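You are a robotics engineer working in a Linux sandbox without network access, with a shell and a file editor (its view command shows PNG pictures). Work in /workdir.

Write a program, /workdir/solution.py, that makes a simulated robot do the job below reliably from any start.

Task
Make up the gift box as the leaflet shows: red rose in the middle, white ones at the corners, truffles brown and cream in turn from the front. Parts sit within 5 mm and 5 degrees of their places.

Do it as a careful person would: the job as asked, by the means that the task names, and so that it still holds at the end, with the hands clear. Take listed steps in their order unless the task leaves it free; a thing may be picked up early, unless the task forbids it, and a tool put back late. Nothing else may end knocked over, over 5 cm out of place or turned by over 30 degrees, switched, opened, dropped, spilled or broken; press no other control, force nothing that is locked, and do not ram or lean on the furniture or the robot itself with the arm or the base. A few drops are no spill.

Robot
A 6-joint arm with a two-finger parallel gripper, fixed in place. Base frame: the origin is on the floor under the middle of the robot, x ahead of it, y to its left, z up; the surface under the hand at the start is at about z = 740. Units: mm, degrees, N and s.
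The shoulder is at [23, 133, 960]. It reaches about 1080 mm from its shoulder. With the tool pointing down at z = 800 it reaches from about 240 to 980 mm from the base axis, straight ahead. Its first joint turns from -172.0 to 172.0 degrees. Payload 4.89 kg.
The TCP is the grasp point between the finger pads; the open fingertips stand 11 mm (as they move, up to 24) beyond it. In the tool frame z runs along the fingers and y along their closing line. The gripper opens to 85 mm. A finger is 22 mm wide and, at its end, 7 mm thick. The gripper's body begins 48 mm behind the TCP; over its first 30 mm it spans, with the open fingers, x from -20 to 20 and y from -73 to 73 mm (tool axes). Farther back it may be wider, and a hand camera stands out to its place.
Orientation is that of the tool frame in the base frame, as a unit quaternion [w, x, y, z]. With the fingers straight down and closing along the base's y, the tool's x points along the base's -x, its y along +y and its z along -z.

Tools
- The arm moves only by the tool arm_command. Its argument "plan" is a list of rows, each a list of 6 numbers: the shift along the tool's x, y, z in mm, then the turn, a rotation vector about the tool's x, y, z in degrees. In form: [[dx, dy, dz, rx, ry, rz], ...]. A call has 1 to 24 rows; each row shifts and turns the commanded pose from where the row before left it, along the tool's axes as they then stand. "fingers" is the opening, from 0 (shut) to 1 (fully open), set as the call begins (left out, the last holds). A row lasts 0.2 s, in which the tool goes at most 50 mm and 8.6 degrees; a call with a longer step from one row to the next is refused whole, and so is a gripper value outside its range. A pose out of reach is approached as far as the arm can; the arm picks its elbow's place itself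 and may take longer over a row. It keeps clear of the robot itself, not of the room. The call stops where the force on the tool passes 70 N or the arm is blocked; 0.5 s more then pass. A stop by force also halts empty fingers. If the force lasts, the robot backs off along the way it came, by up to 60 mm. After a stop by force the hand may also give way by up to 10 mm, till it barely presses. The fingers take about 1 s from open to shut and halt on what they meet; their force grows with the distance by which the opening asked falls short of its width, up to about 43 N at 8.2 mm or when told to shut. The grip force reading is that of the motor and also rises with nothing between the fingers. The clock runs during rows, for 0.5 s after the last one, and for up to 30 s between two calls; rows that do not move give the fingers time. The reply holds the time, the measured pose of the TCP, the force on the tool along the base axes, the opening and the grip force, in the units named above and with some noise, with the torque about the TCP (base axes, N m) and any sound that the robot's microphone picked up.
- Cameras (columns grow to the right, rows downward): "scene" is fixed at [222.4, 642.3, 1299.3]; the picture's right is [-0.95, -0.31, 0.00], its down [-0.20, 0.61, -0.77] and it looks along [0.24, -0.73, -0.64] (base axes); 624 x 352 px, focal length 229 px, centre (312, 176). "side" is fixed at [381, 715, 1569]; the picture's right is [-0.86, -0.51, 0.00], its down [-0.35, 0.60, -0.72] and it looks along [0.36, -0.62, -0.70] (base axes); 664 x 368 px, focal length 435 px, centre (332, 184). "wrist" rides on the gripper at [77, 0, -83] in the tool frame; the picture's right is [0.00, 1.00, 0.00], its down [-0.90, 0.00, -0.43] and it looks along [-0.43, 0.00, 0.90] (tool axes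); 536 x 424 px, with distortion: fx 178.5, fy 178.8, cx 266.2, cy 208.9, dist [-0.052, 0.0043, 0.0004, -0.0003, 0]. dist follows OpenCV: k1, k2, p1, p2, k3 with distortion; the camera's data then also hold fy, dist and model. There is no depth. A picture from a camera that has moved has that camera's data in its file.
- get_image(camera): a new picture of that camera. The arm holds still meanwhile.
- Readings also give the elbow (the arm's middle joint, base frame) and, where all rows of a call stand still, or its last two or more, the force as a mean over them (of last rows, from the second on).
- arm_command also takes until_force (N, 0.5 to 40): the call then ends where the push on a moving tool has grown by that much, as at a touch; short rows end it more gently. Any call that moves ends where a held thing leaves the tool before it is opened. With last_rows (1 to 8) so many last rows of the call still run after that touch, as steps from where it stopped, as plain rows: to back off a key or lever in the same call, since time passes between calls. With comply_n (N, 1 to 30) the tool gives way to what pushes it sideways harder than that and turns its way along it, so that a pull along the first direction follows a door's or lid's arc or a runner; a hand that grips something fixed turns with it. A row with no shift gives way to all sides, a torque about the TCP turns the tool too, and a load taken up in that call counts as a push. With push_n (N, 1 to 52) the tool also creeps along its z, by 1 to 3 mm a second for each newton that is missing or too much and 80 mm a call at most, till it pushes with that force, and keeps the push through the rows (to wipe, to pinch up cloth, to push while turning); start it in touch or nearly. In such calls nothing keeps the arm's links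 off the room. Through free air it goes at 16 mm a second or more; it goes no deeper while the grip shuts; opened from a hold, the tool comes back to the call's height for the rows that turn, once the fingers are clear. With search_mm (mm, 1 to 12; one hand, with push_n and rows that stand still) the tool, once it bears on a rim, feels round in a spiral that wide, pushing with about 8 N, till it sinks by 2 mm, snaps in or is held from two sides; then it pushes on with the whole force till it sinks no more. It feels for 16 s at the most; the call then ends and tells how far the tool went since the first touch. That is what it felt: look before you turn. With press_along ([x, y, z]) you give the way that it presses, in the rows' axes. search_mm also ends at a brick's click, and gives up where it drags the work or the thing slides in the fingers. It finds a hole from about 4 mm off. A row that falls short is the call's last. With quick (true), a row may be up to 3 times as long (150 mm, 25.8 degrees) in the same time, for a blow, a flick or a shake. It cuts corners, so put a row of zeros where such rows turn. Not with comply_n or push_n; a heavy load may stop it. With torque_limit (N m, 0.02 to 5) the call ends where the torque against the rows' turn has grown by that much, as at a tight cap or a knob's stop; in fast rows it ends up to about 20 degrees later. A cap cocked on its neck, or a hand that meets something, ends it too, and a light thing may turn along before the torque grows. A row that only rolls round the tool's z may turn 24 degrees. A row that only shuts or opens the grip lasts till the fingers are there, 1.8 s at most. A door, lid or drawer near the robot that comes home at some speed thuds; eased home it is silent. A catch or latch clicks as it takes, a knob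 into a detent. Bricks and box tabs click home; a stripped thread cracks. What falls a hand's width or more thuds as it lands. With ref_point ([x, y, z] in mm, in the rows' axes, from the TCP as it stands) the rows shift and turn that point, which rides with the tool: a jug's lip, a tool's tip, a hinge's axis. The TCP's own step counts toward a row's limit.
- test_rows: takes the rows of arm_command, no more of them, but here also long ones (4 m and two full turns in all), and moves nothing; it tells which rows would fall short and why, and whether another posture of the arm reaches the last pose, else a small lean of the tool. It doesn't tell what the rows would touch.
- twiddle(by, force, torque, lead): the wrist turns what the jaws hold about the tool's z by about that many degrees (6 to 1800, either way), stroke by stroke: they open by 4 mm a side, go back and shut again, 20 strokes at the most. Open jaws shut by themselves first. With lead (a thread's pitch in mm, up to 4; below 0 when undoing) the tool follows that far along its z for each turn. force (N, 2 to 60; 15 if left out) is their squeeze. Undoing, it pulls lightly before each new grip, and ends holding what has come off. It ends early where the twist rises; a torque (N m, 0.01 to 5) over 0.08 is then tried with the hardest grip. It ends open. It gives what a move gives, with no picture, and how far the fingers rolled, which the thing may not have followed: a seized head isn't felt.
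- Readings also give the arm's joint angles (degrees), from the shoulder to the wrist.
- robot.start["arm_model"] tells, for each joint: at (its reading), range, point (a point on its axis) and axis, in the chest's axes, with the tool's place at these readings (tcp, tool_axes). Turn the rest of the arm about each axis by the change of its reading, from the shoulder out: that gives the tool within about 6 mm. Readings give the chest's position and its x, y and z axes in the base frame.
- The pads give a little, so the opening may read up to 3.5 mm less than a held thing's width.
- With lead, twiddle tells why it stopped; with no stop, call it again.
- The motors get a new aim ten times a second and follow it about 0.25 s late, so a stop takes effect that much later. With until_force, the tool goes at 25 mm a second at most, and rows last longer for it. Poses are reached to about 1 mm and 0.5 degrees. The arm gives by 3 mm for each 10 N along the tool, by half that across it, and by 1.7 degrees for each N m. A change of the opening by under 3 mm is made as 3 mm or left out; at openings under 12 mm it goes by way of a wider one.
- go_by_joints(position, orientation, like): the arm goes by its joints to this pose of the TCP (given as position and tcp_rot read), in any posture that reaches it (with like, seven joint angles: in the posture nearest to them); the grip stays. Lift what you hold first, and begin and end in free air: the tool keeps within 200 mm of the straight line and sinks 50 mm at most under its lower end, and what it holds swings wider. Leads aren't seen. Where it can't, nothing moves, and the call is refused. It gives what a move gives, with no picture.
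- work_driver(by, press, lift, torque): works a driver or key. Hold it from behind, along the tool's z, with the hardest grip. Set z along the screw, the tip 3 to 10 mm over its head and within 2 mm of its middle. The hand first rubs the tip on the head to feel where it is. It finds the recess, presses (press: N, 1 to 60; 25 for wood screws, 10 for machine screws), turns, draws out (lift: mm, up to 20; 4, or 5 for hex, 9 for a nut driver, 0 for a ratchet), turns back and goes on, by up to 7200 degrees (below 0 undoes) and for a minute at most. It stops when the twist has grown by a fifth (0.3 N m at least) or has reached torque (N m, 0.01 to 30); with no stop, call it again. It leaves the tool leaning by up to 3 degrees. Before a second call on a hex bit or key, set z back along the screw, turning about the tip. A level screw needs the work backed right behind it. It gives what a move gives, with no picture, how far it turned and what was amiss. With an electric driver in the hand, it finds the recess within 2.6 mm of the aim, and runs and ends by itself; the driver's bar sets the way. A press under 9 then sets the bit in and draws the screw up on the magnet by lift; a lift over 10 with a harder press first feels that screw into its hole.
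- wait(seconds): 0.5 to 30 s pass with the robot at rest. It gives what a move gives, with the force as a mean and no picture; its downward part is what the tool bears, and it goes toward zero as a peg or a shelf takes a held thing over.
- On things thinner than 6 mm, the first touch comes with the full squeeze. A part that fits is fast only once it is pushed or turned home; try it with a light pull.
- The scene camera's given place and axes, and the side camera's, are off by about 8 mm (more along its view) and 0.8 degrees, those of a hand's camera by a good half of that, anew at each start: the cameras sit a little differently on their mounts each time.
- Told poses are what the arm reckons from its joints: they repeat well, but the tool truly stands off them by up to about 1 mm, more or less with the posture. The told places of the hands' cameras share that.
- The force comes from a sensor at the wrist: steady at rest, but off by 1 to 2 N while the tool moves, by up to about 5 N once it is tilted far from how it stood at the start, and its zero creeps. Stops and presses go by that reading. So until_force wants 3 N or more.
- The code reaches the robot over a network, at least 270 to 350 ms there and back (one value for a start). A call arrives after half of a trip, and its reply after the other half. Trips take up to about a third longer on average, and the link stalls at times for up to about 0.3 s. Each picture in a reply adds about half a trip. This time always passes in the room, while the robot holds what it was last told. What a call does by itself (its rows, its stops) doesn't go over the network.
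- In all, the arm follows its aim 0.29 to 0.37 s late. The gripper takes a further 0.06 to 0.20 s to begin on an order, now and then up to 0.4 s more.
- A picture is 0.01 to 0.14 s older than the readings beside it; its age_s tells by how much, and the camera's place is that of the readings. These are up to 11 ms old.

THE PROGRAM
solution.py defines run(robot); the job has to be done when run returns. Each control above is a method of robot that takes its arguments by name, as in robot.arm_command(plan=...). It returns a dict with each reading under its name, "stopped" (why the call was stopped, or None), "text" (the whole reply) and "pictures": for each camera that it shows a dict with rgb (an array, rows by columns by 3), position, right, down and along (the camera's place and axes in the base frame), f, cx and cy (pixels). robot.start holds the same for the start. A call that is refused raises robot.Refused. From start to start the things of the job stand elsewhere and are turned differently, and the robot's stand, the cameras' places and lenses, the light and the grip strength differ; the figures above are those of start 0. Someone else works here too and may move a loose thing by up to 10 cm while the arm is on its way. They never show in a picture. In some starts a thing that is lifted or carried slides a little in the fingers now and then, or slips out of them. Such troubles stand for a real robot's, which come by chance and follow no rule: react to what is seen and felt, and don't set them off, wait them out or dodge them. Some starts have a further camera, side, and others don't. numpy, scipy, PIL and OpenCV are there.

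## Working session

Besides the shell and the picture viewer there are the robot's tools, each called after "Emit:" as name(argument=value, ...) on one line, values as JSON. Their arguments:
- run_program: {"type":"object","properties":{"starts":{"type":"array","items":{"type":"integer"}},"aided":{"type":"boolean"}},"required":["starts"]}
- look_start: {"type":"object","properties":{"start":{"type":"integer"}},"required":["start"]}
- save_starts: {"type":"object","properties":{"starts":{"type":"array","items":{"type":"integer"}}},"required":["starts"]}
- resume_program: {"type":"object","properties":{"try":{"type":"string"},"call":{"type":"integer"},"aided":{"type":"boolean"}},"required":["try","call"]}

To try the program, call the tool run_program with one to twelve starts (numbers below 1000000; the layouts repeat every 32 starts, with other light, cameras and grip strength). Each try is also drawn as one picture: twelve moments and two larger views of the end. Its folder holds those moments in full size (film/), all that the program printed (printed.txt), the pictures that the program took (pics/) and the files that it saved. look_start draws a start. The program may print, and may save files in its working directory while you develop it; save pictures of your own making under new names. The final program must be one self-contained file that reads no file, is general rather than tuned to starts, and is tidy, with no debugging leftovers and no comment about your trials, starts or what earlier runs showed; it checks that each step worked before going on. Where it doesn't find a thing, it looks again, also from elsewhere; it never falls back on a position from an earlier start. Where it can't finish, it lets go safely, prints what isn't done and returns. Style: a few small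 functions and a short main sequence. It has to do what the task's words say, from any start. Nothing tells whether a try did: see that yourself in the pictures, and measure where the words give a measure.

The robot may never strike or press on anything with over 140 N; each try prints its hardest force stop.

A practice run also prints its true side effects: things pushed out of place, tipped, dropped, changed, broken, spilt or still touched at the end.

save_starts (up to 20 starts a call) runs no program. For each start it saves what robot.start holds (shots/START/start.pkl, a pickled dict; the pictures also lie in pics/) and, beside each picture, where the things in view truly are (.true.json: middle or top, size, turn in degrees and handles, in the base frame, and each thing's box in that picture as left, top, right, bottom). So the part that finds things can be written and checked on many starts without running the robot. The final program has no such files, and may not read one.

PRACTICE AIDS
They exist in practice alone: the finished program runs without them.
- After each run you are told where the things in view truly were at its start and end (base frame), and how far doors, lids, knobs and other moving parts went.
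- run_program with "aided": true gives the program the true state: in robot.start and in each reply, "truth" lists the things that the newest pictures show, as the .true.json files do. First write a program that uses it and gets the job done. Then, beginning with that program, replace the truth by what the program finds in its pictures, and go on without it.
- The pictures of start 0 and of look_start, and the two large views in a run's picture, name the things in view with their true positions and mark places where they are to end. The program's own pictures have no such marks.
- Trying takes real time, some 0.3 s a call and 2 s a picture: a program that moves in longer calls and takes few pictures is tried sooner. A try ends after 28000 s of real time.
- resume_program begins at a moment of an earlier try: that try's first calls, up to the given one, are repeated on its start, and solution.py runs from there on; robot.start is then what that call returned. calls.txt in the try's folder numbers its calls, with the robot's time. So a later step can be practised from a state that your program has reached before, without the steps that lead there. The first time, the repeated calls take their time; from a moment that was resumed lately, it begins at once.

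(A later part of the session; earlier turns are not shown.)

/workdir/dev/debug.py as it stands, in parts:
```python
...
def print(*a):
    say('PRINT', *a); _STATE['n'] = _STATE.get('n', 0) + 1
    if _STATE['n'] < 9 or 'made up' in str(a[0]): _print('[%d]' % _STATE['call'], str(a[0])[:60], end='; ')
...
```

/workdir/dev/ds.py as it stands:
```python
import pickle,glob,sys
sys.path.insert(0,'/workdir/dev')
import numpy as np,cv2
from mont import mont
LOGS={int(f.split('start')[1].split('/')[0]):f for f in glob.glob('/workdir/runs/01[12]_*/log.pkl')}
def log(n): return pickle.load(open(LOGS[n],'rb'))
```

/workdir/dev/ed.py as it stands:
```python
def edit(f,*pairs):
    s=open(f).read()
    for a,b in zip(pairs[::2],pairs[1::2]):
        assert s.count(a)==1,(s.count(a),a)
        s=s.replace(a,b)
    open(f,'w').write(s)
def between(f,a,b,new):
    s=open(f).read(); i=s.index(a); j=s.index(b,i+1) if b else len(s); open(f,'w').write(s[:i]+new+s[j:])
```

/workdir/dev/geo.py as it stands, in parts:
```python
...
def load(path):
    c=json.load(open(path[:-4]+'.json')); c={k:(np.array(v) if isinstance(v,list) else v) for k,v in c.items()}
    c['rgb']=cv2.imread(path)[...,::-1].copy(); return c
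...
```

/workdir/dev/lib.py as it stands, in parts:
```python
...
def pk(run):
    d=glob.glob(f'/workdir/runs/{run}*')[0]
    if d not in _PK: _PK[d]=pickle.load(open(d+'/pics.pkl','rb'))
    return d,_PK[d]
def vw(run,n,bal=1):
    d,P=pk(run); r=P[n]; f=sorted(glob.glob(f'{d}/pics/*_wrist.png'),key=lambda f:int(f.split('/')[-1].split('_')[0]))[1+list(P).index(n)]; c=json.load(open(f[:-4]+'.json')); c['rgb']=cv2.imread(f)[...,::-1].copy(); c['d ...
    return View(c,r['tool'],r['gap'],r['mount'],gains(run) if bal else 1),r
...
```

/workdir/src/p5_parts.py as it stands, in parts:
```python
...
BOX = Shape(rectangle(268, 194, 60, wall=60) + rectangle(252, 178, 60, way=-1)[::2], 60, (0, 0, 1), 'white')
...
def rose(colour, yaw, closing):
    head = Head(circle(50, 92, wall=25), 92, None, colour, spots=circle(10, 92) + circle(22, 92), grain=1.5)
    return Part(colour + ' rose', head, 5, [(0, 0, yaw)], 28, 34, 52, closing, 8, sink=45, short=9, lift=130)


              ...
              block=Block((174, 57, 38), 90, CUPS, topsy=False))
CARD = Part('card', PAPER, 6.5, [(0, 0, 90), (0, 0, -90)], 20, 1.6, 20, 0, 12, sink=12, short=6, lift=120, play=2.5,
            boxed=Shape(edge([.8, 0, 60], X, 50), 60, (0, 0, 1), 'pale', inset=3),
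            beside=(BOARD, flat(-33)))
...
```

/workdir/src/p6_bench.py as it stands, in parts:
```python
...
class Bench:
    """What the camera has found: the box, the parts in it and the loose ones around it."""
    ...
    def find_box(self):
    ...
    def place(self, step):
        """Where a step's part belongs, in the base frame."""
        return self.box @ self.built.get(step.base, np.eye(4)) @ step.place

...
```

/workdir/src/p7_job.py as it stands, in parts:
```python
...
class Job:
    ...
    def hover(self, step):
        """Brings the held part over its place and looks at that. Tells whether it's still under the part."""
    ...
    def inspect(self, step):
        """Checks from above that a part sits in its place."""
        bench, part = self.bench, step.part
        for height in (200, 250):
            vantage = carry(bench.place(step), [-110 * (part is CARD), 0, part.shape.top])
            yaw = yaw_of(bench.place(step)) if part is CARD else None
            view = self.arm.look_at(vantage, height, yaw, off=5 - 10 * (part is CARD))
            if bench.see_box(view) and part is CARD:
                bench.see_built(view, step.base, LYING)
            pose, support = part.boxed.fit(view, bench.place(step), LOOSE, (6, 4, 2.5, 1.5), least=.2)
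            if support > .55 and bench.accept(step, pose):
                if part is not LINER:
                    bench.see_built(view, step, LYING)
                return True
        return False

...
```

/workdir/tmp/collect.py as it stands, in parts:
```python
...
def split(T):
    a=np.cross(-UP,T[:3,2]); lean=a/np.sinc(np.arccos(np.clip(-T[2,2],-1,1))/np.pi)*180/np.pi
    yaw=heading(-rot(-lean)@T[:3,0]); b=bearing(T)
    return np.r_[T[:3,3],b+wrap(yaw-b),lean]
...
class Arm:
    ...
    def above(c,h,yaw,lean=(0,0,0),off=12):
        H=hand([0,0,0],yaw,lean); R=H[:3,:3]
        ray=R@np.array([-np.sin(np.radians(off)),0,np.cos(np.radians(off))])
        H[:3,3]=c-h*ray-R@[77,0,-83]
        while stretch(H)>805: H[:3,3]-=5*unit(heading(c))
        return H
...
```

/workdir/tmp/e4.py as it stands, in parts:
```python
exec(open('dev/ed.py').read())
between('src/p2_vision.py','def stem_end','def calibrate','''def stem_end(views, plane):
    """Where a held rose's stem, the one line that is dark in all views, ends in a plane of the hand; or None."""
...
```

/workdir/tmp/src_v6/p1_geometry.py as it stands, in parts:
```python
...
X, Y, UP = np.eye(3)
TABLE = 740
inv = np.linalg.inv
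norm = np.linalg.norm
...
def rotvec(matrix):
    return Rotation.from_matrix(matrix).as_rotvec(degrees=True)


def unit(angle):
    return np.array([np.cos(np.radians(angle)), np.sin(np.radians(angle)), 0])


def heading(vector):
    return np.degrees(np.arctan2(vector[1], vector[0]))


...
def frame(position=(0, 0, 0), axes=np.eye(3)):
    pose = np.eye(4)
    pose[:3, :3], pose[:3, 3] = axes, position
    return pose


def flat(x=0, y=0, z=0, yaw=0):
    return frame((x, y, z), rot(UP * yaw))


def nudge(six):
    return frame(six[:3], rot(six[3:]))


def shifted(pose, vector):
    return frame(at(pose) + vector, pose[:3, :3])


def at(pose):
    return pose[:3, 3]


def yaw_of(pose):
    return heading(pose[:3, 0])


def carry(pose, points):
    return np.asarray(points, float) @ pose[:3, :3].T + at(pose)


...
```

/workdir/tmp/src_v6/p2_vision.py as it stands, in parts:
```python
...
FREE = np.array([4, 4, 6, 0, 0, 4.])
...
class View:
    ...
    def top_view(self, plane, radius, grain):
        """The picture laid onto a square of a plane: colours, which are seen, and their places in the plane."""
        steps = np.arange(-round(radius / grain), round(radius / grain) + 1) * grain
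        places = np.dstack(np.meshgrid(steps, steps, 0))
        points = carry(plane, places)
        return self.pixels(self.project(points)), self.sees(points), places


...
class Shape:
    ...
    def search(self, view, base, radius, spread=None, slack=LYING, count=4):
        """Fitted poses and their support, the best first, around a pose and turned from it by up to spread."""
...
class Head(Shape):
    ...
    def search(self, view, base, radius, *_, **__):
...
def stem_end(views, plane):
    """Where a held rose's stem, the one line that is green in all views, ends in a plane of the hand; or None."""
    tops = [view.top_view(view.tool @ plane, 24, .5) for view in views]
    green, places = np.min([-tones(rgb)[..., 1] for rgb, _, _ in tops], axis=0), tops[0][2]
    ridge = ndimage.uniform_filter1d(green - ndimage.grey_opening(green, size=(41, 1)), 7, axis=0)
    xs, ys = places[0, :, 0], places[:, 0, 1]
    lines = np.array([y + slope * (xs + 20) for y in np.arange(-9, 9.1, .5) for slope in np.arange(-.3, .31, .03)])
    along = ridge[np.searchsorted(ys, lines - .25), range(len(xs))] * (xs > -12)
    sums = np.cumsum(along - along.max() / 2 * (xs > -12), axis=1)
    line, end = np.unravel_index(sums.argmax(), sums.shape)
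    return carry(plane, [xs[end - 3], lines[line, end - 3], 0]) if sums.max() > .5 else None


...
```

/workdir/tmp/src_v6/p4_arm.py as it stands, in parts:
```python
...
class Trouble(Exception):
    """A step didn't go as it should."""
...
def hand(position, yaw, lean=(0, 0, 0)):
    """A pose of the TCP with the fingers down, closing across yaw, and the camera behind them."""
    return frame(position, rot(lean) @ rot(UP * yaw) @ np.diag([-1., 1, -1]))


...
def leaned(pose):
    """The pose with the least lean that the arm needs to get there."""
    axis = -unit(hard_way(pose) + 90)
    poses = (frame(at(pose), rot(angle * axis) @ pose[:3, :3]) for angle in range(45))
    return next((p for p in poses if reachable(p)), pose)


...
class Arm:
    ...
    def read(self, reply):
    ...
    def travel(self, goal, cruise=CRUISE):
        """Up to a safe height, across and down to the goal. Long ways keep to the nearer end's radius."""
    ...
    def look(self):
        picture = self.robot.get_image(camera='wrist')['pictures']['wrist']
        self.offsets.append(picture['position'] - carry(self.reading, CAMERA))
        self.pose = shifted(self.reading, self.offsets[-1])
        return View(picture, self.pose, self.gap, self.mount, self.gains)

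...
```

View /workdir/tmp/v.png

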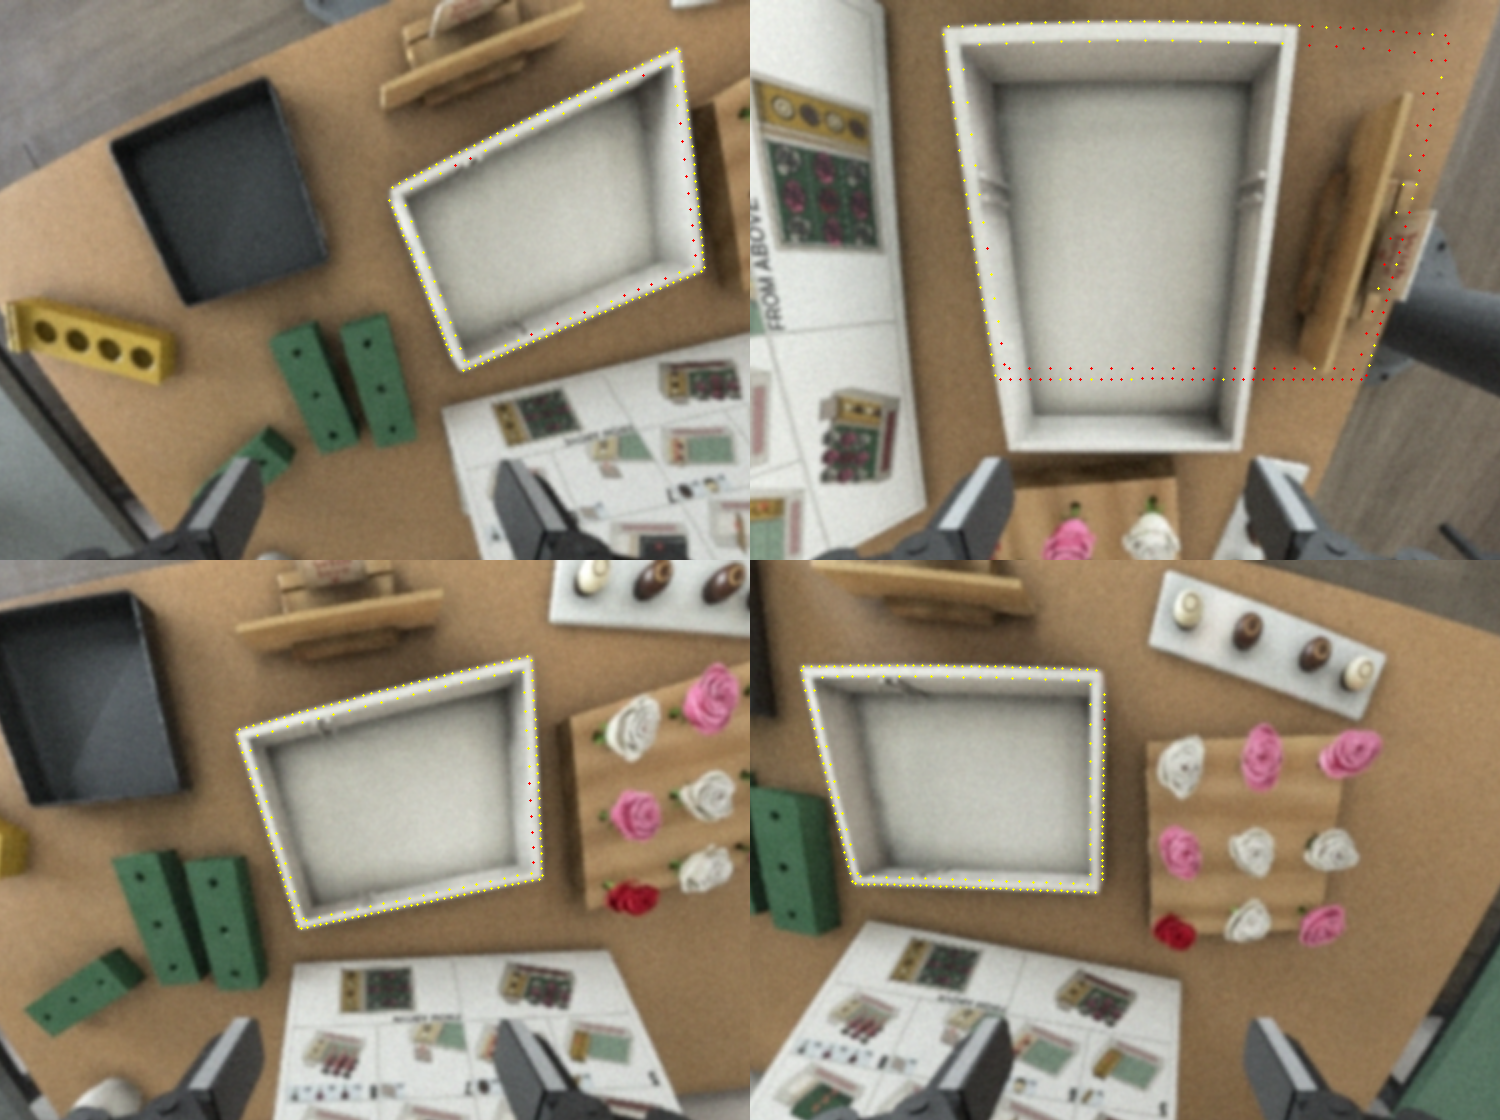

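```bash
cd /workdir; grep -n "find_box" src/*.py; grep -h " calibrate ->" runs/04[3-9]*/log.txt | sed -E 's/.*\)\[(.*)\]\[(.*)\]/\1 | \2/' | tr '\n' ';' | tr -s ' '; cat > tmp/e.py <<'E'
import sys; sys.path.insert(0,'dev')
from ed import *
between('src/p6_bench.py','    def find_box(self):','            views = []\n','''    def find_box(self):
        """Finds the box from high up, and a first guess at how the camera sits on the hand."""
        self.arm.mount, ahead = np.eye(4), heading(at(self.arm.pose if self.box is None else self.box))
        for turn in (0, -30, 30, -60, 60, 15, -15, 45, -45):
            spot = flat(*740 * unit(ahead + turn)[:2], TABLE)
            view = self.arm.look_at(at(spot), 430, ahead + turn)
            found = [f for z in (0, -18, 18) for f in BOX.search(view, shifted(spot, UP * z), 300, slack=FREE)]
            pose, support = max(found, key=lambda f: f[1], default=(None, 0))
            if support > .65:
                pose = pose @ flat(yaw=180 * (pose[:3, 1] @ at(pose) < 0))
                self.arm.mount, self.box = calibrate([view], BOX, [pose])
                return
        raise Trouble('the box is not in sight')

    def calibrate(self):
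        """Finds how the camera sits on the hand and its colour cast, from views all round the box."""
        for _ in range(3):
            self.find_box()
''')
E
python3 tmp/e.py; cat > tmp/c4.py <<'E'
import sys; sys.path.insert(0,'dev')
from lib import *
import time
class A:
    def __init__(s,run,off):
        s.run,s.off=run,off; s.ks=sorted(pk(run)[1]); s.i=0; s.pose=pk(run)[1][s.ks[0]]['tool']; s.mount=np.eye(4)
    def look_at(s,*a,**k):
        v,r=vw(s.run,s.ks[s.i],0); s.i+=1; v.told=v.told@nudge(s.off); v.pose=v.told@s.mount; return v
rng=np.random.default_rng(0)
for run in sys.argv[1:]:
    P=pk(run)[1]; ks=sorted(P); ref=P[ks[8]]; row=[]
    for z in (None,-28,28):
        want=np.r_[rng.normal(0,5,2),z or 0,rng.normal(0,.6,3)]
        T=ref['mount']@inv(nudge(want)); off=np.r_[at(T),rotvec(T[:3,:3])] if z else np.zeros(6)
        a=A(run,off); b=Bench(a); t=time.time()
        try: b.calibrate(); e=inv(ref['box'])@b.box; m=inv(ref['mount'])@nudge(off)@a.mount; row.append('%d %.1f %.1f/%.1f'%(a.i,norm(at(e)),yaw_of(e),norm(at(m))))
        except Exception as x: row.append('FAIL %s'%x)
    print(run,row,'%.1fs'%(time.time()-t),flush=True)
E
python3 tmp/c4.py 049_start206 049_start208 049_start209 049_start211 049_start212 049_start216 049_start217 049_start223 046_start192 043_start169
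```

```text
src/p6_bench.py:19:    def find_box(self):
src/p6_bench.py:34:            self.find_box()
 1. -0.1 -12.9 | -0.4 0.2 0.1;-2.9 -0.7 3.2 | -0.3 -0.1 -0.6;-7.4 4.3 -2.2 | -0.2 -0.1 0.6;-4.8 5.9 -0.6 | 0. 0.4 -0. ;-0.5 1.5 11.1 | 0.2 0.3 0.2; 2.1 -1.3 -5.4 | -0.5 -0.3 0.1; 2.6 -2.1 -0.2 | 0.1 0.2 0. ;0.9 2. 1. | 0.2 -0.1 0. ; 0.7 -0.3 -0.2 | -0.6 0.1 -0.1;-0.2 1.6 1.1 | -0.4 -0.2 -0.2;0.8 5.4 5.5 | -0.1 0. -0.3; 2.3 -2.1 9.6 | -0. 0.3 0.7; 0.3 -0.2 -11.9 | -0.3 -0.3 0.1;-2.7 1.5 -3. | -0.6 0.1 0.1;-3. 2.4 -1.4 | 0.5 -0.1 -0.4; 0.3 -0. 2.5 | 0.1 -0.5 -0.1; 0.2 -0.6 -0.4 | 0.2 0.4 -0.1;-6.5 1.9 5.2 | 0.1 0.1 -0.1;-0.3 0.5 -6.5 | 0.1 -0. 0.3;-0.5 1.3 -3. | -0.1 0. -0.4; 1.8 0.1 -4.8 | 0.1 0.1 0.1; 1.5 3.7 -1.8 | 0.1 -0.3 0.2;-3.6 0.6 -7.1 | -0.4 0.2 -0.1; 1.2 -0.6 -7.2 | 0.1 0.3 0.3; 1.4 1.8 -5.6 | -0.2 0.1 0.1; 5.6 -0.1 -2.6 | -0.1 0.4 -0.5; 0.4 5.6 -3.4 | -0.1 0.1 0.5;-6.2 0.9 -6.2 | 0.1 0.1 0.1;049_start206 ['7 0.0 0.0/0.0', '7 0.0 -0.0/0.1', '7 0.0 -0.0/0.1'] 3.9s
049_start208 ['7 0.0 -0.0/0.0', '7 0.0 0.0/0.0', '7 0.0 0.0/0.0'] 3.9s
049_start209 ['7 0.0 -0.0/0.0', '7 0.0 0.0/0.0', '10 0.3 0.1/0.5'] 7.6s
049_start211 ['7 0.0 0.0/0.0', '7 0.0 -0.0/0.0', '7 0.0 -0.0/0.0'] 4.0s
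049_start212 ['8 0.0 -0.0/0.0', '8 0.0 -0.0/0.0', '8 0.0 0.0/0.1'] 6.8s
049_start216 ['7 0.0 -0.0/0.0', '7 0.0 0.0/0.1', '7 0.0 0.0/0.0'] 3.8s
049_start217 ['7 0.0 0.0/0.0', '7 0.0 -0.0/0.1', '7 0.0 0.0/0.0'] 4.1s
049_start223 ['7 0.0 -0.0/0.0', '7 0.0 0.0/0.0', '10 0.3 0.1/0.3'] 7.5s
046_start192 ['8 0.0 -0.0/0.0', '7 0.0 -0.0/0.5', '8 0.0 0.0/0.1'] 7.7s
043_start169 ['7 0.0 -0.0/0.0', '7 0.0 -0.0/0.1', '7 0.0 0.0/0.0'] 3.9s
```

```bash
cd /workdir; cat > tmp/c5.py <<'E'
import sys; sys.path.insert(0,'dev')
from lib import *
run='049_start206'; d,P=pk(run); ks=[k for k in sorted(P) if 317<=k<=353]; print(ks); ims=[]
for k in ks:
    v,r=vw(run,k); im=cv2.resize(v.rgb[90:330,170:370,::-1].clip(0,255).astype(np.uint8),None,fx=1.6,fy=1.6,interpolation=cv2.INTER_CUBIC); cv2.putText(im,str(k),(2,14),0,.5,(0,0,255)); ims.append(im)
ims=ims[:10]; ims+=[ims[0]*0]*(10-len(ims))
cv2.imwrite('tmp/v.png',np.vstack([np.hstack(ims[:5]),np.hstack(ims[5:])]))
E
python3 tmp/c5.py
```

```text
[317, 320, 329, 331, 333, 340, 342, 344, 351, 353]
```

View /workdir/tmp/v.png

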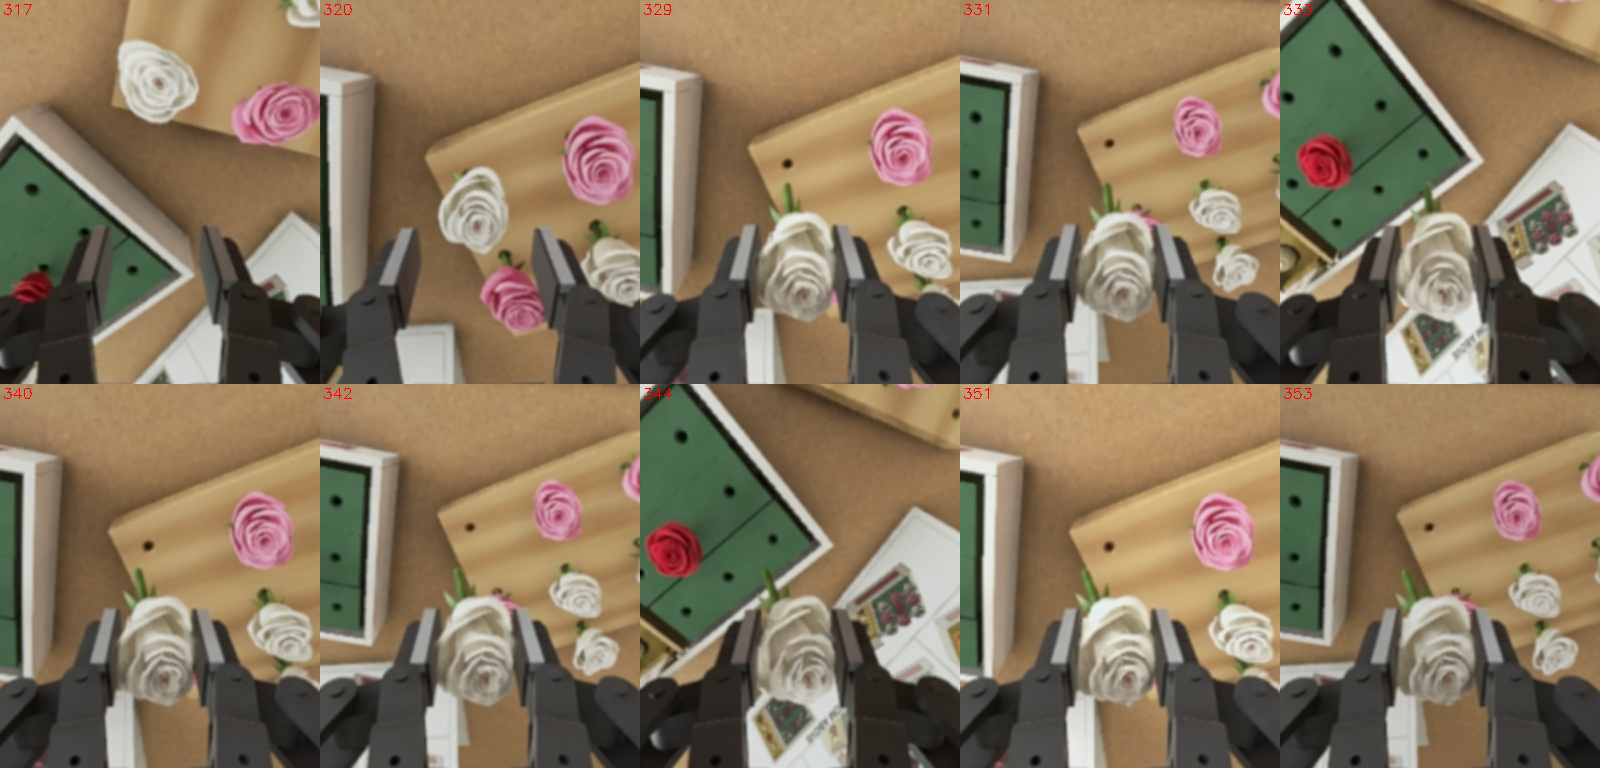

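```bash
cd /workdir; cat > tmp/c6.py <<'E'
import re,glob,numpy as np
A=[]
for f in sorted(glob.glob('runs/0[34]*/log.txt')):
    L=open(f).read()
    for seg in re.split(r'INSTALL ',L):
        if 'rose' not in seg[:12]: continue
        ev=re.findall(r'see_stem -> None \[(.*?)\]|enter \(.*?\) 47 -> (\S+)|PRINT (.*)',seg)
        t=[np.array(a.split(),float)[:2] for a,b,c in ev if a]
        if not t: continue
        A.append(t[0])
        if len(t)>2 or abs(np.array(t)).max()>7 or any(c and 'made up' not in c for a,b,c in ev): print(f[5:17],seg[:5],' '.join(('(%s)'%' '.join(a.split()[:2]) if a else b and '%.0f'%float(b) or c[-20:]) for a,b,c in ev[:14]))
A=np.array(A); print(len(A),A.mean(0),A.std(0),A.min(0),A.max(0))
E
python3 tmp/c6.py;  awk '/INSTALL card/{f=1} /INSTALL red/{f=0} f' runs/049_start209/log.txt | cut -c1-150 | grep -v "fit white\|fit gold"
```

```text
032_start126 white d out of the fingers (-1. -1.9) 3
032_start126 pink  (-4. -9.) 1 ht: card, white rose
032_start136 white (-5.5 4.4) 44 (-4. 13.8) 1
035_start137 red r (-2. -2.5) 46 (-1.5 -2.9) 44 (-2.5 -3.) 45 (-4.5 -3.5) 44 (-6. -4.1) 45  rose does not go in (-7.5 -4.6) 3
035_start149 pink  (-3.5 -8.) 2 gift box is made up.
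035_start154 white (-6. 3.3) 44 (-7.5 3.5) 3
035_start156 white issed the white rose (-0.5 -0.9) 3
035_start156 white (-7.5 3.9) 2
035_start156 pink  (-1.5 -6.7) 2 it right: white rose
043_start156 pink  (-1. -7.4) 2 gift box is made up.
043_start169 white (-4.5 3.) 43 (-4.5 7.4) 1
043_start169 pink  ink rose is in sight ink rose is in sight (-2. -2.6) 2 gift box is made up.
043_start175 pink  (-0.5 -7.9) 2 gift box is made up.
046_start195 white (-2. -4.1) 42 (-5. -11.2) 0
046_start195 white (-4. 4.4) 44 (-5.5 7.9) 43 (-6. 8.2) 0
046_start203 red r (-2. -2.) 45 (-4. -8.9) 1
046_start204 white (-5.5 3.4) 43 (-5.5 7.4) 1
046_start205 white (-4.5 4.) 46 (-3.5 12.) 1
046_start205 pink  (-3. 2.) 45 (-2. -7.3) 2
049_start206 white (-1.5 -6.1) 45 (-1.5 -11.8) 44 stem is not in sight stem is not in sight stem is not in sight stem is not in sight stem is not in sight stem is not in sight stem is not in sight stem is not in sight stem is not in sight stem is not in sight
049_start209 white (-2. 3.2) 45 (-1.5 3.2) 45 (-2. 14.4) 1
049_start209 pink  (-0.5 -2.4) 45 (-3.5 -2.5) 45 (-4. -1.5) 3 gift box is made up.
049_start211 white (-5.5 2.2) 45 (-4. 7.9) 2
049_start212 white (-0.5 -4.3) 46 (-0.5 -9.6) 2
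049_start212 pink  (2. -10.) 7 gift box is made up.
049_start216 pink  (-6. 2.2) 44 (-7.5 1.9) 1
049_start217 pink  (4. -10.9) 3 gift box is made up.
049_start223 pink  (-2. -9.3) 3 gift box is made up.
333 [-2.28528529 -0.55435435] [1.72109147 3.61986768] [ -7.5 -10.9] [6.  6.5]
[298 729s] INSTALL card
[300 733s]     search pale [[(515.8 22.9 746.5 y-11.5) 1.00]]
[300 733s]   plan_grip card pale(515.8 22.9 746.5 y-11.5)1.00 -> [(515.8 22.9 810.8 y-101.5) (515.8 22.9 746.5 y-11.5)] 
[301 734s]    grip 20.0 -> 20.0 f0.1 F[0.2, -0.2, -0.4]
[303 738s]     search pale [[(516.0 15.0 746.5 y-12.7) 0.99]]
[303 738s]     fit pale by (-0.0 0.0 0.0 y-0.0) 1.00
[306 747s]   enter (515.8 22.9 810.8 y-101.5) 20 -> -0.08 
[307 749s]    grip 0.0 -> 1.6 f16.4 F[0.2, -0.7, 0.2]
[308 750s]    STOP stopped in row 3: the held thing left the tool; the commande  [516.7, 24.1, 854.6] [0.4, -0.7, -1.1] [0.14, 0.05, 0.01] 0.0
[309 751s]    grip 0.0 -> 0.0 f18.9 F[0.4, -0.5, -0.9]
[309 751s] PRINT card: the part slipped out of the fingers
[320 779s]   survey [card red rose white rose] 740 9 -> None wood(576.5 -586.0 746.0 y-90.0)0.81 wood(729.1 -488.6 746.0 y87.5)0.64 gold(787.5 -460.1 
[322 786s]     search pale []
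[324 788s]     search pale [[(513.1 24.0 746.5 y-9.1) 0.93]]
[326 791s]     search pale [[(517.5 21.2 746.5 y-11.1) 0.99]]
[326 791s]   plan_grip card pale(517.5 21.2 746.5 y-11.1)1.00 -> [(517.5 21.2 810.8 y-101.1) (517.5 21.2 746.5 y-11.1)] 
[327 793s]    grip 20.0 -> 20.0 f0.0 F[0.1, -0.8, 0.3]
[330 801s]     search pale [[(515.6 13.7 746.5 y-13.2) 0.99]]
[330 801s]     fit pale by (0.0 0.0 0.0 y-0.0) 1.00
[335 812s]   enter (517.5 21.2 810.8 y-101.1) 20 -> 0.12 
[336 814s]    grip 0.0 -> 1.6 f16.2 F[0.0, -0.8, -0.3]
[337 815s] PUT card
[339 818s]   see_built v insert -> True (94.1 -0.2 8.0 y-0.6)
[342 830s]    STOP stopped in row 19: the force on the tool changed by as much   [829.7, -28.7, 849.6] [0.1, -0.6, 0.8] [0.1, 0.0, 0.02] 1.6
[342 830s]   enter (828.2 -29.4 848.3 y-88.8) 14 -> 1.63 
[343 831s]    grip 13.6 -> 14.0 f0.2 F[0.1, -0.7, 0.3]
[344 833s] INSPECT card
[346 836s]   see_built v insert [4. 4. 0. 0. 0. 4.] -> True (93.9 -0.6 8.0 y-0.6)
[346 836s]     fit pale by (0.1 -0.0 0.1 y-0.6 t0.7) 1.00
[346 836s]     fit pale by (0.3 -0.0 0.0 y-0.9) 1.00
[346 836s]   see_built v card [4. 4. 0. 0. 0. 4.] -> True (93.6 80.2 46.0 y88.5)
```

```bash
cd /workdir; cat > tmp/e.py <<'E'
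import sys; sys.path.insert(0,'dev')
from ed import *
edit('src/p2_vision.py',"view.top_view(view.tool @ plane, 24, .5)","view.top_view(view.tool @ plane, 40, .5)",
"    lines = np.array([y + slope * (xs + 20) for y in np.arange(-9, 9.1, .5) for slope in np.arange(-.3, .31, .03)])\n    along = ridge[np.searchsorted(ys, lines - .25), range(len(xs))] * (xs > -12)\n    sums = np.cumsum(along - along.max() / 2 * (xs > -12), axis=1)\n",
"    lines = np.array([tip + (tip - head) * xs / 60 for tip in np.arange(-26, 26.1, .5) for head in range(-12, 13)])\n    free = (xs > -12) & (xs < 24)\n    along = ridge[np.searchsorted(ys[:-1], lines - .25), range(len(xs))] * free\n    sums = np.cumsum(along - along.max() / 2 * free, axis=1)\n")
E
python3 tmp/e.py; cat > tmp/c7.py <<'E'
import sys; sys.path.insert(0,'dev')
from lib import *
import re
D=[]
for d in sorted(glob.glob('runs/04[369]*')):
    run=d[5:]; L=open(d+'/log.txt').read(); P=pk(run)[1]; ks=sorted(P)
    for n,t in re.findall(r'\[(\d+) \S+\]   see_stem -> None \[(.*?)\]',L)+[(n,None) for n in re.findall(r'\[(\d+) \S+\] PRINT .*stem is not',L)[:2]]:
        n=int(n); i=ks.index(n); views=[vw(run,k)[0] for k in ks[i-1:i+1]]
        new=stem_end(views,flat(z=87.3))
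        if t is None: print(run,n,'was none',new); continue
        old=np.array(t.split(),float); e=(new-old)[:2] if new is not None else np.array([99,99.]); D.append(e)
        if abs(e).max()>.9: print(run,n,old,new)
D=np.array(D); print(len(D),D.mean(0),D.std(0))
E
python3 tmp/c7.py; cat > tmp/c8.py <<'E'
import re,glob
for f in sorted(glob.glob('runs/*/log.txt')):
    L=open(f).read().split('\n'); part=last=''; z0=0
    if '_INJ = {' in open(f[:-7]+'solution.py').read() or '_INJ={' in open(f[:-7]+'solution.py').read(): continue
    for i,l in enumerate(L):
        m=re.search(r'\] (INSTALL|PUT|LIFT|SET_DOWN) (.*)',l)
        if m: last=m[1]; part=m[2][:12]
        m=re.search(r' enter \((\S+) (\S+) (\S+)',l)
        if m: p0=[float(x) for x in m.groups()]
        if 'slipped out' in l and 'PRINT' in l:
            s=[x for x in L[max(i-3,0):i] if 'STOP' in x]; m=s and re.search(r'\[(-?\d+\.\d, -?\d+\.\d, \d+\.\d)\]',s[-1])
            p=[float(x) for x in m[1].split(',')] if m else [0,0,0]
            print(f[5:17],last,part,'moved',[round(a-b) for a,b in zip(p,p0)] if m else '')
E
python3 tmp/c8.py
```

```text
049_start206 353 was none [ -2.  -20.4  87.3]
049_start206 357 was none [ -2.   -20.47  87.3 ]
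049_start209 464 [-2.  14.4 87.3] [-2.  17.5 87.3]
272 [0.02 0.  ] [0.14 0.27]
016_start32/ INSTALL liner moved [0, 0, 44]
016_start32/ INSTALL pink rose moved [-2, 0, 0]
016_start32/ INSTALL pink rose moved [-1, -2, -1]
016_start33/ INSTALL white rose moved [1, -1, 44]
016_start33/ INSTALL white rose moved [0, -1, -2]
016_start33/ INSTALL pink rose moved [1, -2, 0]
016_start33/ INSTALL pink rose moved [1, -2, 0]
016_start35/ INSTALL foam bar moved [-1, 0, 45]
016_start35/ PUT pink rose moved [-1, -1, 0]
016_start36/ PUT divider moved [-1, -2, 55]
016_start36/ PUT foam bar moved [-108, 134, 168]
016_start36/ PUT insert moved [44, 108, 173]
016_start36/ PUT insert moved [2, 4, 172]
016_start37/ PUT white rose moved [-2, 2, 121]
016_start37/ INSTALL pink rose moved [0, 2, 13]
016_start38/ PUT liner moved [28, 64, 172]
016_start38/ PUT foam bar moved [-108, 126, 168]
016_start38/ PUT foam bar moved [2, 0, 10]
016_start38/ PUT foam bar moved [1, -1, 10]
018_start44/ PUT foam bar moved [127, -335, 24]
018_start46/ PUT foam bar moved [63, -333, 143]
020_start46/ PUT red rose moved [-109, -249, 73]
023_start44/ INSTALL divider moved [-2, -2, 44]
023_start44/ PUT foam bar moved [-1, -2, 11]
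023_start48/ PUT divider moved [164, -51, 33]
023_start51/ PUT foam bar moved [-2, -2, 85]
043_start169 PUT insert moved [-71, 155, 100]
043_start184 PUT foam bar moved [175, 204, 100]
046_start198 INSTALL insert moved [-2, 0, 100]
049_start209 PUT foam bar moved [-163, 297, 100]
049_start209 INSTALL card moved [1, 1, 44]
049_start211 PUT foam bar moved [-175, 93, 101]
049_start215 PUT divider moved [156, 26, 94]
049_start215 PUT foam bar moved [-56, 445, 99]
```

```bash
cd /workdir; cat > tmp/e.py <<'E'
import sys; sys.path.insert(0,'dev')
from ed import *
between('src/p7_job.py',"        for height in (70, 125):\n","    def hover(",'''        for height in (70, 125, 180):
            arm.travel(leaned(shifted(self.origin, UP * height)))
            views.append(arm.look())
            tip = stem_end(views[-2:], flat(z=arm.load[2, 3])) if len(views) > 1 else None
            if tip is not None:
                arm.load = frame(tip, Rotation.align_vectors(-tip, arm.load[:3, 2])[0].as_matrix() @ arm.load[:3, :3])
                return
        raise Trouble("the rose's stem is not in sight")

''')
E
python3 tmp/e.py; cat dev/final.py; ls runs/049_start208 runs/049_start208/film; for r in runs/049*; do echo -n "${r: -3}: "; awk '/INSTALL card/{f=1} /INSTALL red/{f=0} f' $r/log.txt | grep -E "enter.* 14 ->|fit pale.* t|STRAI|see_built v card" | sed -E 's/.*enter \(([^)]*)\) 14 -> /E/; s/.*fit pale by /P/; s/.*STRAI.*/S/; s/.*see_built v card.*/ok/' | tr '\n' ' ' | cut -c1-300; echo; done
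```

```text
exec(open('dev/lib.py').read())
# final.py runs... : the last aided truth, in the box's frame
for run in sys.argv[1:]:
  for d in sorted(glob.glob(f'runs/{run}*')):
    P=pk(d[5:])[1]; T=P[max(P)]['truth']; b=[t for t in T if 'gift box' in t['name']][0]; B=inv(flat(*b['centre'][:2],740,b['yaw']))
    out=[]
    for t in T:
        p=carry(B,t['centre']); n=t['name'].split()[-1]
        if n=='box': continue
        if n=='rose':
            g=np.array([-38.3,0])+56*np.round((p[:2]-[-38.3,0])/56); out.append('r%+.0f%+.0f z%d t%d'%(*(p[:2]-g),p[2],t['tilt']))
        else: out.append('%s%.0f,%.0f z%d y%.0f t%d'%(n[0].upper(),*p,wrap(t['yaw']-b['yaw'],180),t['tilt']))
    print(d[-3:],' '.join(out))
runs/049_start208:
calls.txt
film
film.png
log.txt
pics
pics.pkl
printed.txt
solution.py
states.pkl

runs/049_start208/film:
00_0s.png
01_47s.png
02_103s.png
03_138s.png
04_200s.png
05_286s.png
06_399s.png
07_556s.png
08_771s.png
09_902s.png
10_1062s.png
11_1196s.png
206: E2.89  P(-1.2 -0.0 -1.2 y0.0 t3.0) 1.00 P(-0.3 -0.0 -0.2 y0.3 t0.7) 1.00 ok 

208: E2.53  P(1.4 0.0 1.5 y0.2 t3.1) 1.00 P(1.5 -0.0 1.2 y0.0 t3.4) 1.00 S P(0.9 0.0 1.0 y0.3 t2.1) 1.00 P(1.0 0.0 0.9 y0.0 t2.4) 1.00 S P(-0.3 -0.0 -0.3 y0.2 t0.6) 1.00 ok 

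209: E1.63  P(0.1 -0.0 0.1 y-0.6 t0.7) 1.00 ok 

210: 
211: E2.06  ok 

212: E2.13  P(-0.6 -0.0 -0.6 y0.0 t1.5) 1.00 ok 

214: E14.20  E2.30  P(0.2 0.0 0.3 y0.2 t0.6) 1.00 ok 

215: E2.38  P(0.2 0.0 0.3 y0.2 t0.6) 1.00 ok 

216: E2.41  P(0.4 0.0 0.4 y0.1 t1.0) 1.00 ok 

217: E14.50  E17.61  E5.72  P(0.3 -0.0 0.3 y-0.0 t0.6) 1.00 ok 

223: E13.89  E2.00  P(0.1 -0.0 0.1 y-0.2 t0.3) 1.00 ok 
```

```bash
cd /workdir; cat > tmp/e.py <<'E'
import sys; sys.path.insert(0,'dev')
from ed import *
edit('src/p7_job.py','''            vantage = carry(bench.place(step), [-110 * (part is CARD), 0, part.shape.top])
            yaw = yaw_of(bench.place(step)) if part is CARD else None
            view = self.arm.look_at(vantage, height, yaw, off=5 - 10 * (part is CARD))
''','''            view = self.arm.look_at(carry(bench.place(step), [-135 * (part is CARD), 0, part.shape.top]), height)
''','''"""Checks from above that a part sits in its place."""''','''"""Checks from above that a part sits in its place. The card's top only stands out from the front."""''')
edit('src/p5_parts.py',"sink=12, short=6,","sink=12, short=10,")
E
python3 tmp/e.py; cat > tmp/c9.py <<'E'
import re,glob,collections,numpy as np
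H=collections.defaultdict(list)
for f in sorted(glob.glob('runs/0[34]*/log.txt')):
    if f[5:8] in('047','048'): continue
    part=None
    for l in open(f):
        m=re.search(r'\] (INSTALL|PUT|LIFT|SET_DOWN|INSPECT|PUT_BACK) (.*)',l)
        if m: part=m[2].split()[-1] if m[1]=='PUT' else None
        m=re.search(r' enter \(.*\) (\d+) -> (\S+)',l)
        if m and part: H[part,m[1]].append(round(float(m[2])))
for k,v in H.items(): print(k,sorted(collections.Counter(v).items()))
E
python3 tmp/c9.py
```

```text
('divider', '54') [(1, 14), (2, 14), (3, 10), (4, 2), (8, 1)]
('liner', '22') [(-1, 4), (0, 18), (1, 16), (2, 1)]
('insert', '54') [(3, 1), (4, 19), (5, 10), (7, 4), (9, 2), (10, 1), (54, 1)]
('truffle', '15') [(-2, 1), (-1, 39), (0, 53), (1, 59), (2, 1)]
('card', '14') [(2, 25), (3, 10), (4, 1), (6, 1), (14, 8), (15, 4), (16, 12), (17, 1), (18, 1)]
('rose', '47') [(0, 4), (1, 62), (2, 100), (3, 154), (4, 11), (7, 1), (42, 3), (43, 9), (44, 13), (45, 20), (46, 3)]
('rose', '28') [(1, 1)]
('insert', '14') [(1, 1)]
('bar', '17') [(0, 1)]
```

```bash
cd /workdir; sed -i 's/closing, 8, sink=45, short=9, lift=130/closing, 8, sink=45, short=15, lift=130/' src/p5_parts.py; python3 - <<'E'
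f='src/p1_geometry.py'; s=open(f).read()
doc='''"""Makes up the gift box in the leaflet's order: divider, liner, foam bars, insert, truffles, card and roses.

The wrist camera is first calibrated on the box. Each part is then found again just before it's taken, lowered into
its place until it's felt to arrive, and checked from above. A part that slips from the fingers is looked for and
picked up again.
"""
'''
if not s.startswith('"""'): open(f,'w').write(doc+s)
E
./build.sh; cat src/p3_fallen.py | head -150
```

```text
1425 solution.py
# ---------------------------------------------------------------- finding a part that has fallen

def region(view, colour, box, spot):
    """How surely each pixel has a colour. Wood and gold are told by being yellower than the table round a spot."""
    if colour not in ('wood', 'gold'):
        return coloured(view.rgb, colour)
    white = np.median(tones(view.pixels(view.project(carry(box, BOX.patches)))), axis=0)
    light, red, yellow = np.moveaxis(tones(blur(view.rgb, .7)) - white, 2, 0)
    near = norm(np.dstack(np.indices(red.shape)[::-1]) - view.project(spot), axis=2) < 110
    table = near & (light > -1.4) & (red > .1) & (red < .45) & (yellow > .17) & (yellow < .6)
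    ratio = np.percentile([.66, *red[table] / yellow[table]], 65)
    excess = (ratio * yellow - red) / (.04 if colour == 'wood' else .1)
    return np.clip(excess - .3, 0, 1) * (yellow > .17) * (red > (.05 if colour == 'wood' else -.1)) * (light > -1.6)


def behind_box(box, eye, points):
    """Which points the box's walls hide from the eye."""
    eye, points = carry(inv(box), eye), carry(inv(box), points)
    at_rim = points + (eye - points) * (60 - points[..., 2:]) / (eye[2] - points[..., 2:])
    inside = [(abs(p[..., :2]) < [130, 93]).all(-1) for p in (points, at_rim)]
    return (points[..., 2] < 55) & (inside[0] != inside[1])


def evolve(score, poses, rng, count, scale, spin):
    """Improves the best poses side by side by ever smaller random changes, till one is left."""
    for scale, count in zip(np.geomspace(scale, .4, 20), np.geomspace(count, 1.5, 20).astype(int)):
        tries = np.repeat(poses[np.argsort(-score(poses, scale))[:count]], 1200 // count, axis=0)
        change = rng.normal(0, scale, (len(tries), 6)) * (rng.random((len(tries), 6)) < .5)
        change[::1200 // count] = 0
        tries[:, :3, 3] += (tries[:, :3, :3] @ change[:, :3, None])[..., 0]
        tries[:, :3, :3] = tries[:, :3, :3] @ rot(change[:, 3:] * spin)
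        poses = tries.reshape(count, -1, 4, 4)[range(count), score(tries, scale).reshape(count, -1).argmax(1)]
    return poses[0]


@dataclass
class Hold:
    """A way to hold a block."""
    start: np.ndarray       # the hand's pose on it as the fingers begin to close
    end: np.ndarray         # and once they have turned it flush with their pads
    width: float
    opening: float
    cost: float


class Block:
    """A part as a plain block with holes in its top. Its origin is in its middle, its x along its length."""

    def __init__(self, size, yaw=0, holes=(), hollow=False, topsy=True):
        self.size, self.hollow = np.array(size, float), hollow
        self.topsy = topsy                              # whether either face may be taken for its top
        self.middle = flat(z=size[2] / 2, yaw=yaw)      # on the part
        self.corners = np.array(list(product((-.5, .5), repeat=3))) * size
        self.inner = np.array(list(product(*[np.linspace(3 - s / 2, s / 2 - 3, s // 40 + 2) for s in size])))
        probes = [[carry(inv(self.middle), p[:3]), UP, 0 * UP, 3 * rot(-yaw * UP) @ p[3:6]] for p in holes]
        for m, n in combinations([X, Y, UP, -X, -Y, -UP], 2):
            along = np.cross(m, n) * size
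            for t in np.arange(7 - norm(along) / 2, norm(along) / 2 - 3, 14) / max(norm(along), 1):
                probes.append([(m + n) * size / 2 + t * along, m, n, 1.8 * (m + n)])
        self.probes = np.array(probes).transpose(1, 0, 2)   # points on edges, the two faces there, the way out

    def match(self, view, image, box, poses, scale):
        """How well the block's colour and outline fit one picture, at each pose."""
        points, m, n, out = self.probes
        axes, middles = poses[:, :3, :3], poses[:, None, :3, 3]

        def read(local):
            places = local @ axes.transpose(0, 2, 1) + middles
            values = cv2.remap(image, np.float32(view.project(places)), None, cv2.INTER_LINEAR)
            return np.where(behind_box(box, at(view.pose), places)[..., None], np.nan, values)

        rays = (at(view.pose) - middles) @ axes - points
        outline = ((rays * m).sum(-1) > 0) != ((rays * n).sum(-1) > 0)
        on, off = read(points - out), read(points + out * max(scale / 3, 1))
        contrast = np.tanh(norm((on - off) * [4, 8, 8, 1], axis=-1)) * (.2 + on[..., 3]) * (1 - .7 * off[..., 3])
        edges = (np.nan_to_num(contrast, nan=.3) * outline).sum(1) / np.maximum(outline.sum(1), len(points) / 2)
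        return edges + .7 * np.nan_to_num(read(self.inner)[..., 3], nan=.4).mean(1)

    def find(self, views, colour, box, spot):
        """Its pose near a spot, however it lies, and how well that fits the pictures."""
        regions = [np.where(view.covered, .3, region(view, colour, box, spot)) for view in views]
        images = [np.float32(np.dstack([tones(view.rgb), blur(mask, 1)])) for view, mask in zip(views, regions)]

        def score(poses, scale):
            lowest = (poses[:, 2, :3] @ self.corners.T).min(1)
            poses[:, 2, 3] = np.maximum(poses[:, 2, 3], TABLE - lowest)
            fits = [self.match(view, image, box, poses, scale) for view, image in zip(views, images)]
            return np.mean(fits, axis=0) - .002 * (poses[:, 2, 3] - TABLE)

        rng, spin = np.random.default_rng(0), 120 / np.hypot(np.roll(self.size, 1), np.roll(self.size, 2))
        poses = np.array([flat(*rng.normal(spot[:2], 35), TABLE + rng.uniform(0, 90), rng.uniform(0, 360))
                          @ frame(axes=rot(rng.normal(0, 12, 3)) @ rot(X * rng.uniform(-100, 100) * (i % 2)))
                          for i in range(8000)])
        rough = evolve(score, poses, rng, 150, 12, spin)
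        rolled = [rough @ frame(axes=rot(UP * yaw) @ rot(X * roll)) for yaw in (0, 180) for roll in range(0, 360, 10)]
        best = evolve(score, np.array(rolled), rng, 72, 5, spin)
        return best @ nudge([0, 0, 0, 180 * (self.topsy and best[2, 2] < 0), 0, 0]), score(best[None], 0)[0]

    def holds(self):
        """Across it from each of its long sides, or on each wall. A board may be swung up as the fingers close."""
        for side, x, pitch, yaw in product((0, 90, 180, 270), (0, 30, -30, 60, -60), (0, 20, -20), (0, 180)):
            width, height = np.roll(self.size[1:], side // 90)
            foot, sideways = frame(axes=rot(X * side)) @ flat(x, 0, -height / 2), side % 180 > 0
            if self.hollow:
                foot, width, height, sideways = flat(yaw=side) @ flat(x, 84, -self.size[2] / 2), 3, self.size[2], 0
            grasp = frame(UP * max(height - 24, height / 2 - 8), rot(Y * pitch)) @ hand(UP * fingertip(width), yaw)
            for swing, margin in product((0, 15, -15, 30, -30) if width == 6 else (0,), (12, 24)):
                opening = width + margin + 2 * height * np.sin(np.radians(abs(swing)))
                cost = 10 * sideways + abs(x) / 20 + abs(pitch) / 6 + abs(swing) / 12 - margin / 1.5
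                yield Hold(foot @ frame(axes=rot(X * swing)) @ grasp, foot @ grasp, width, opening, cost)
```

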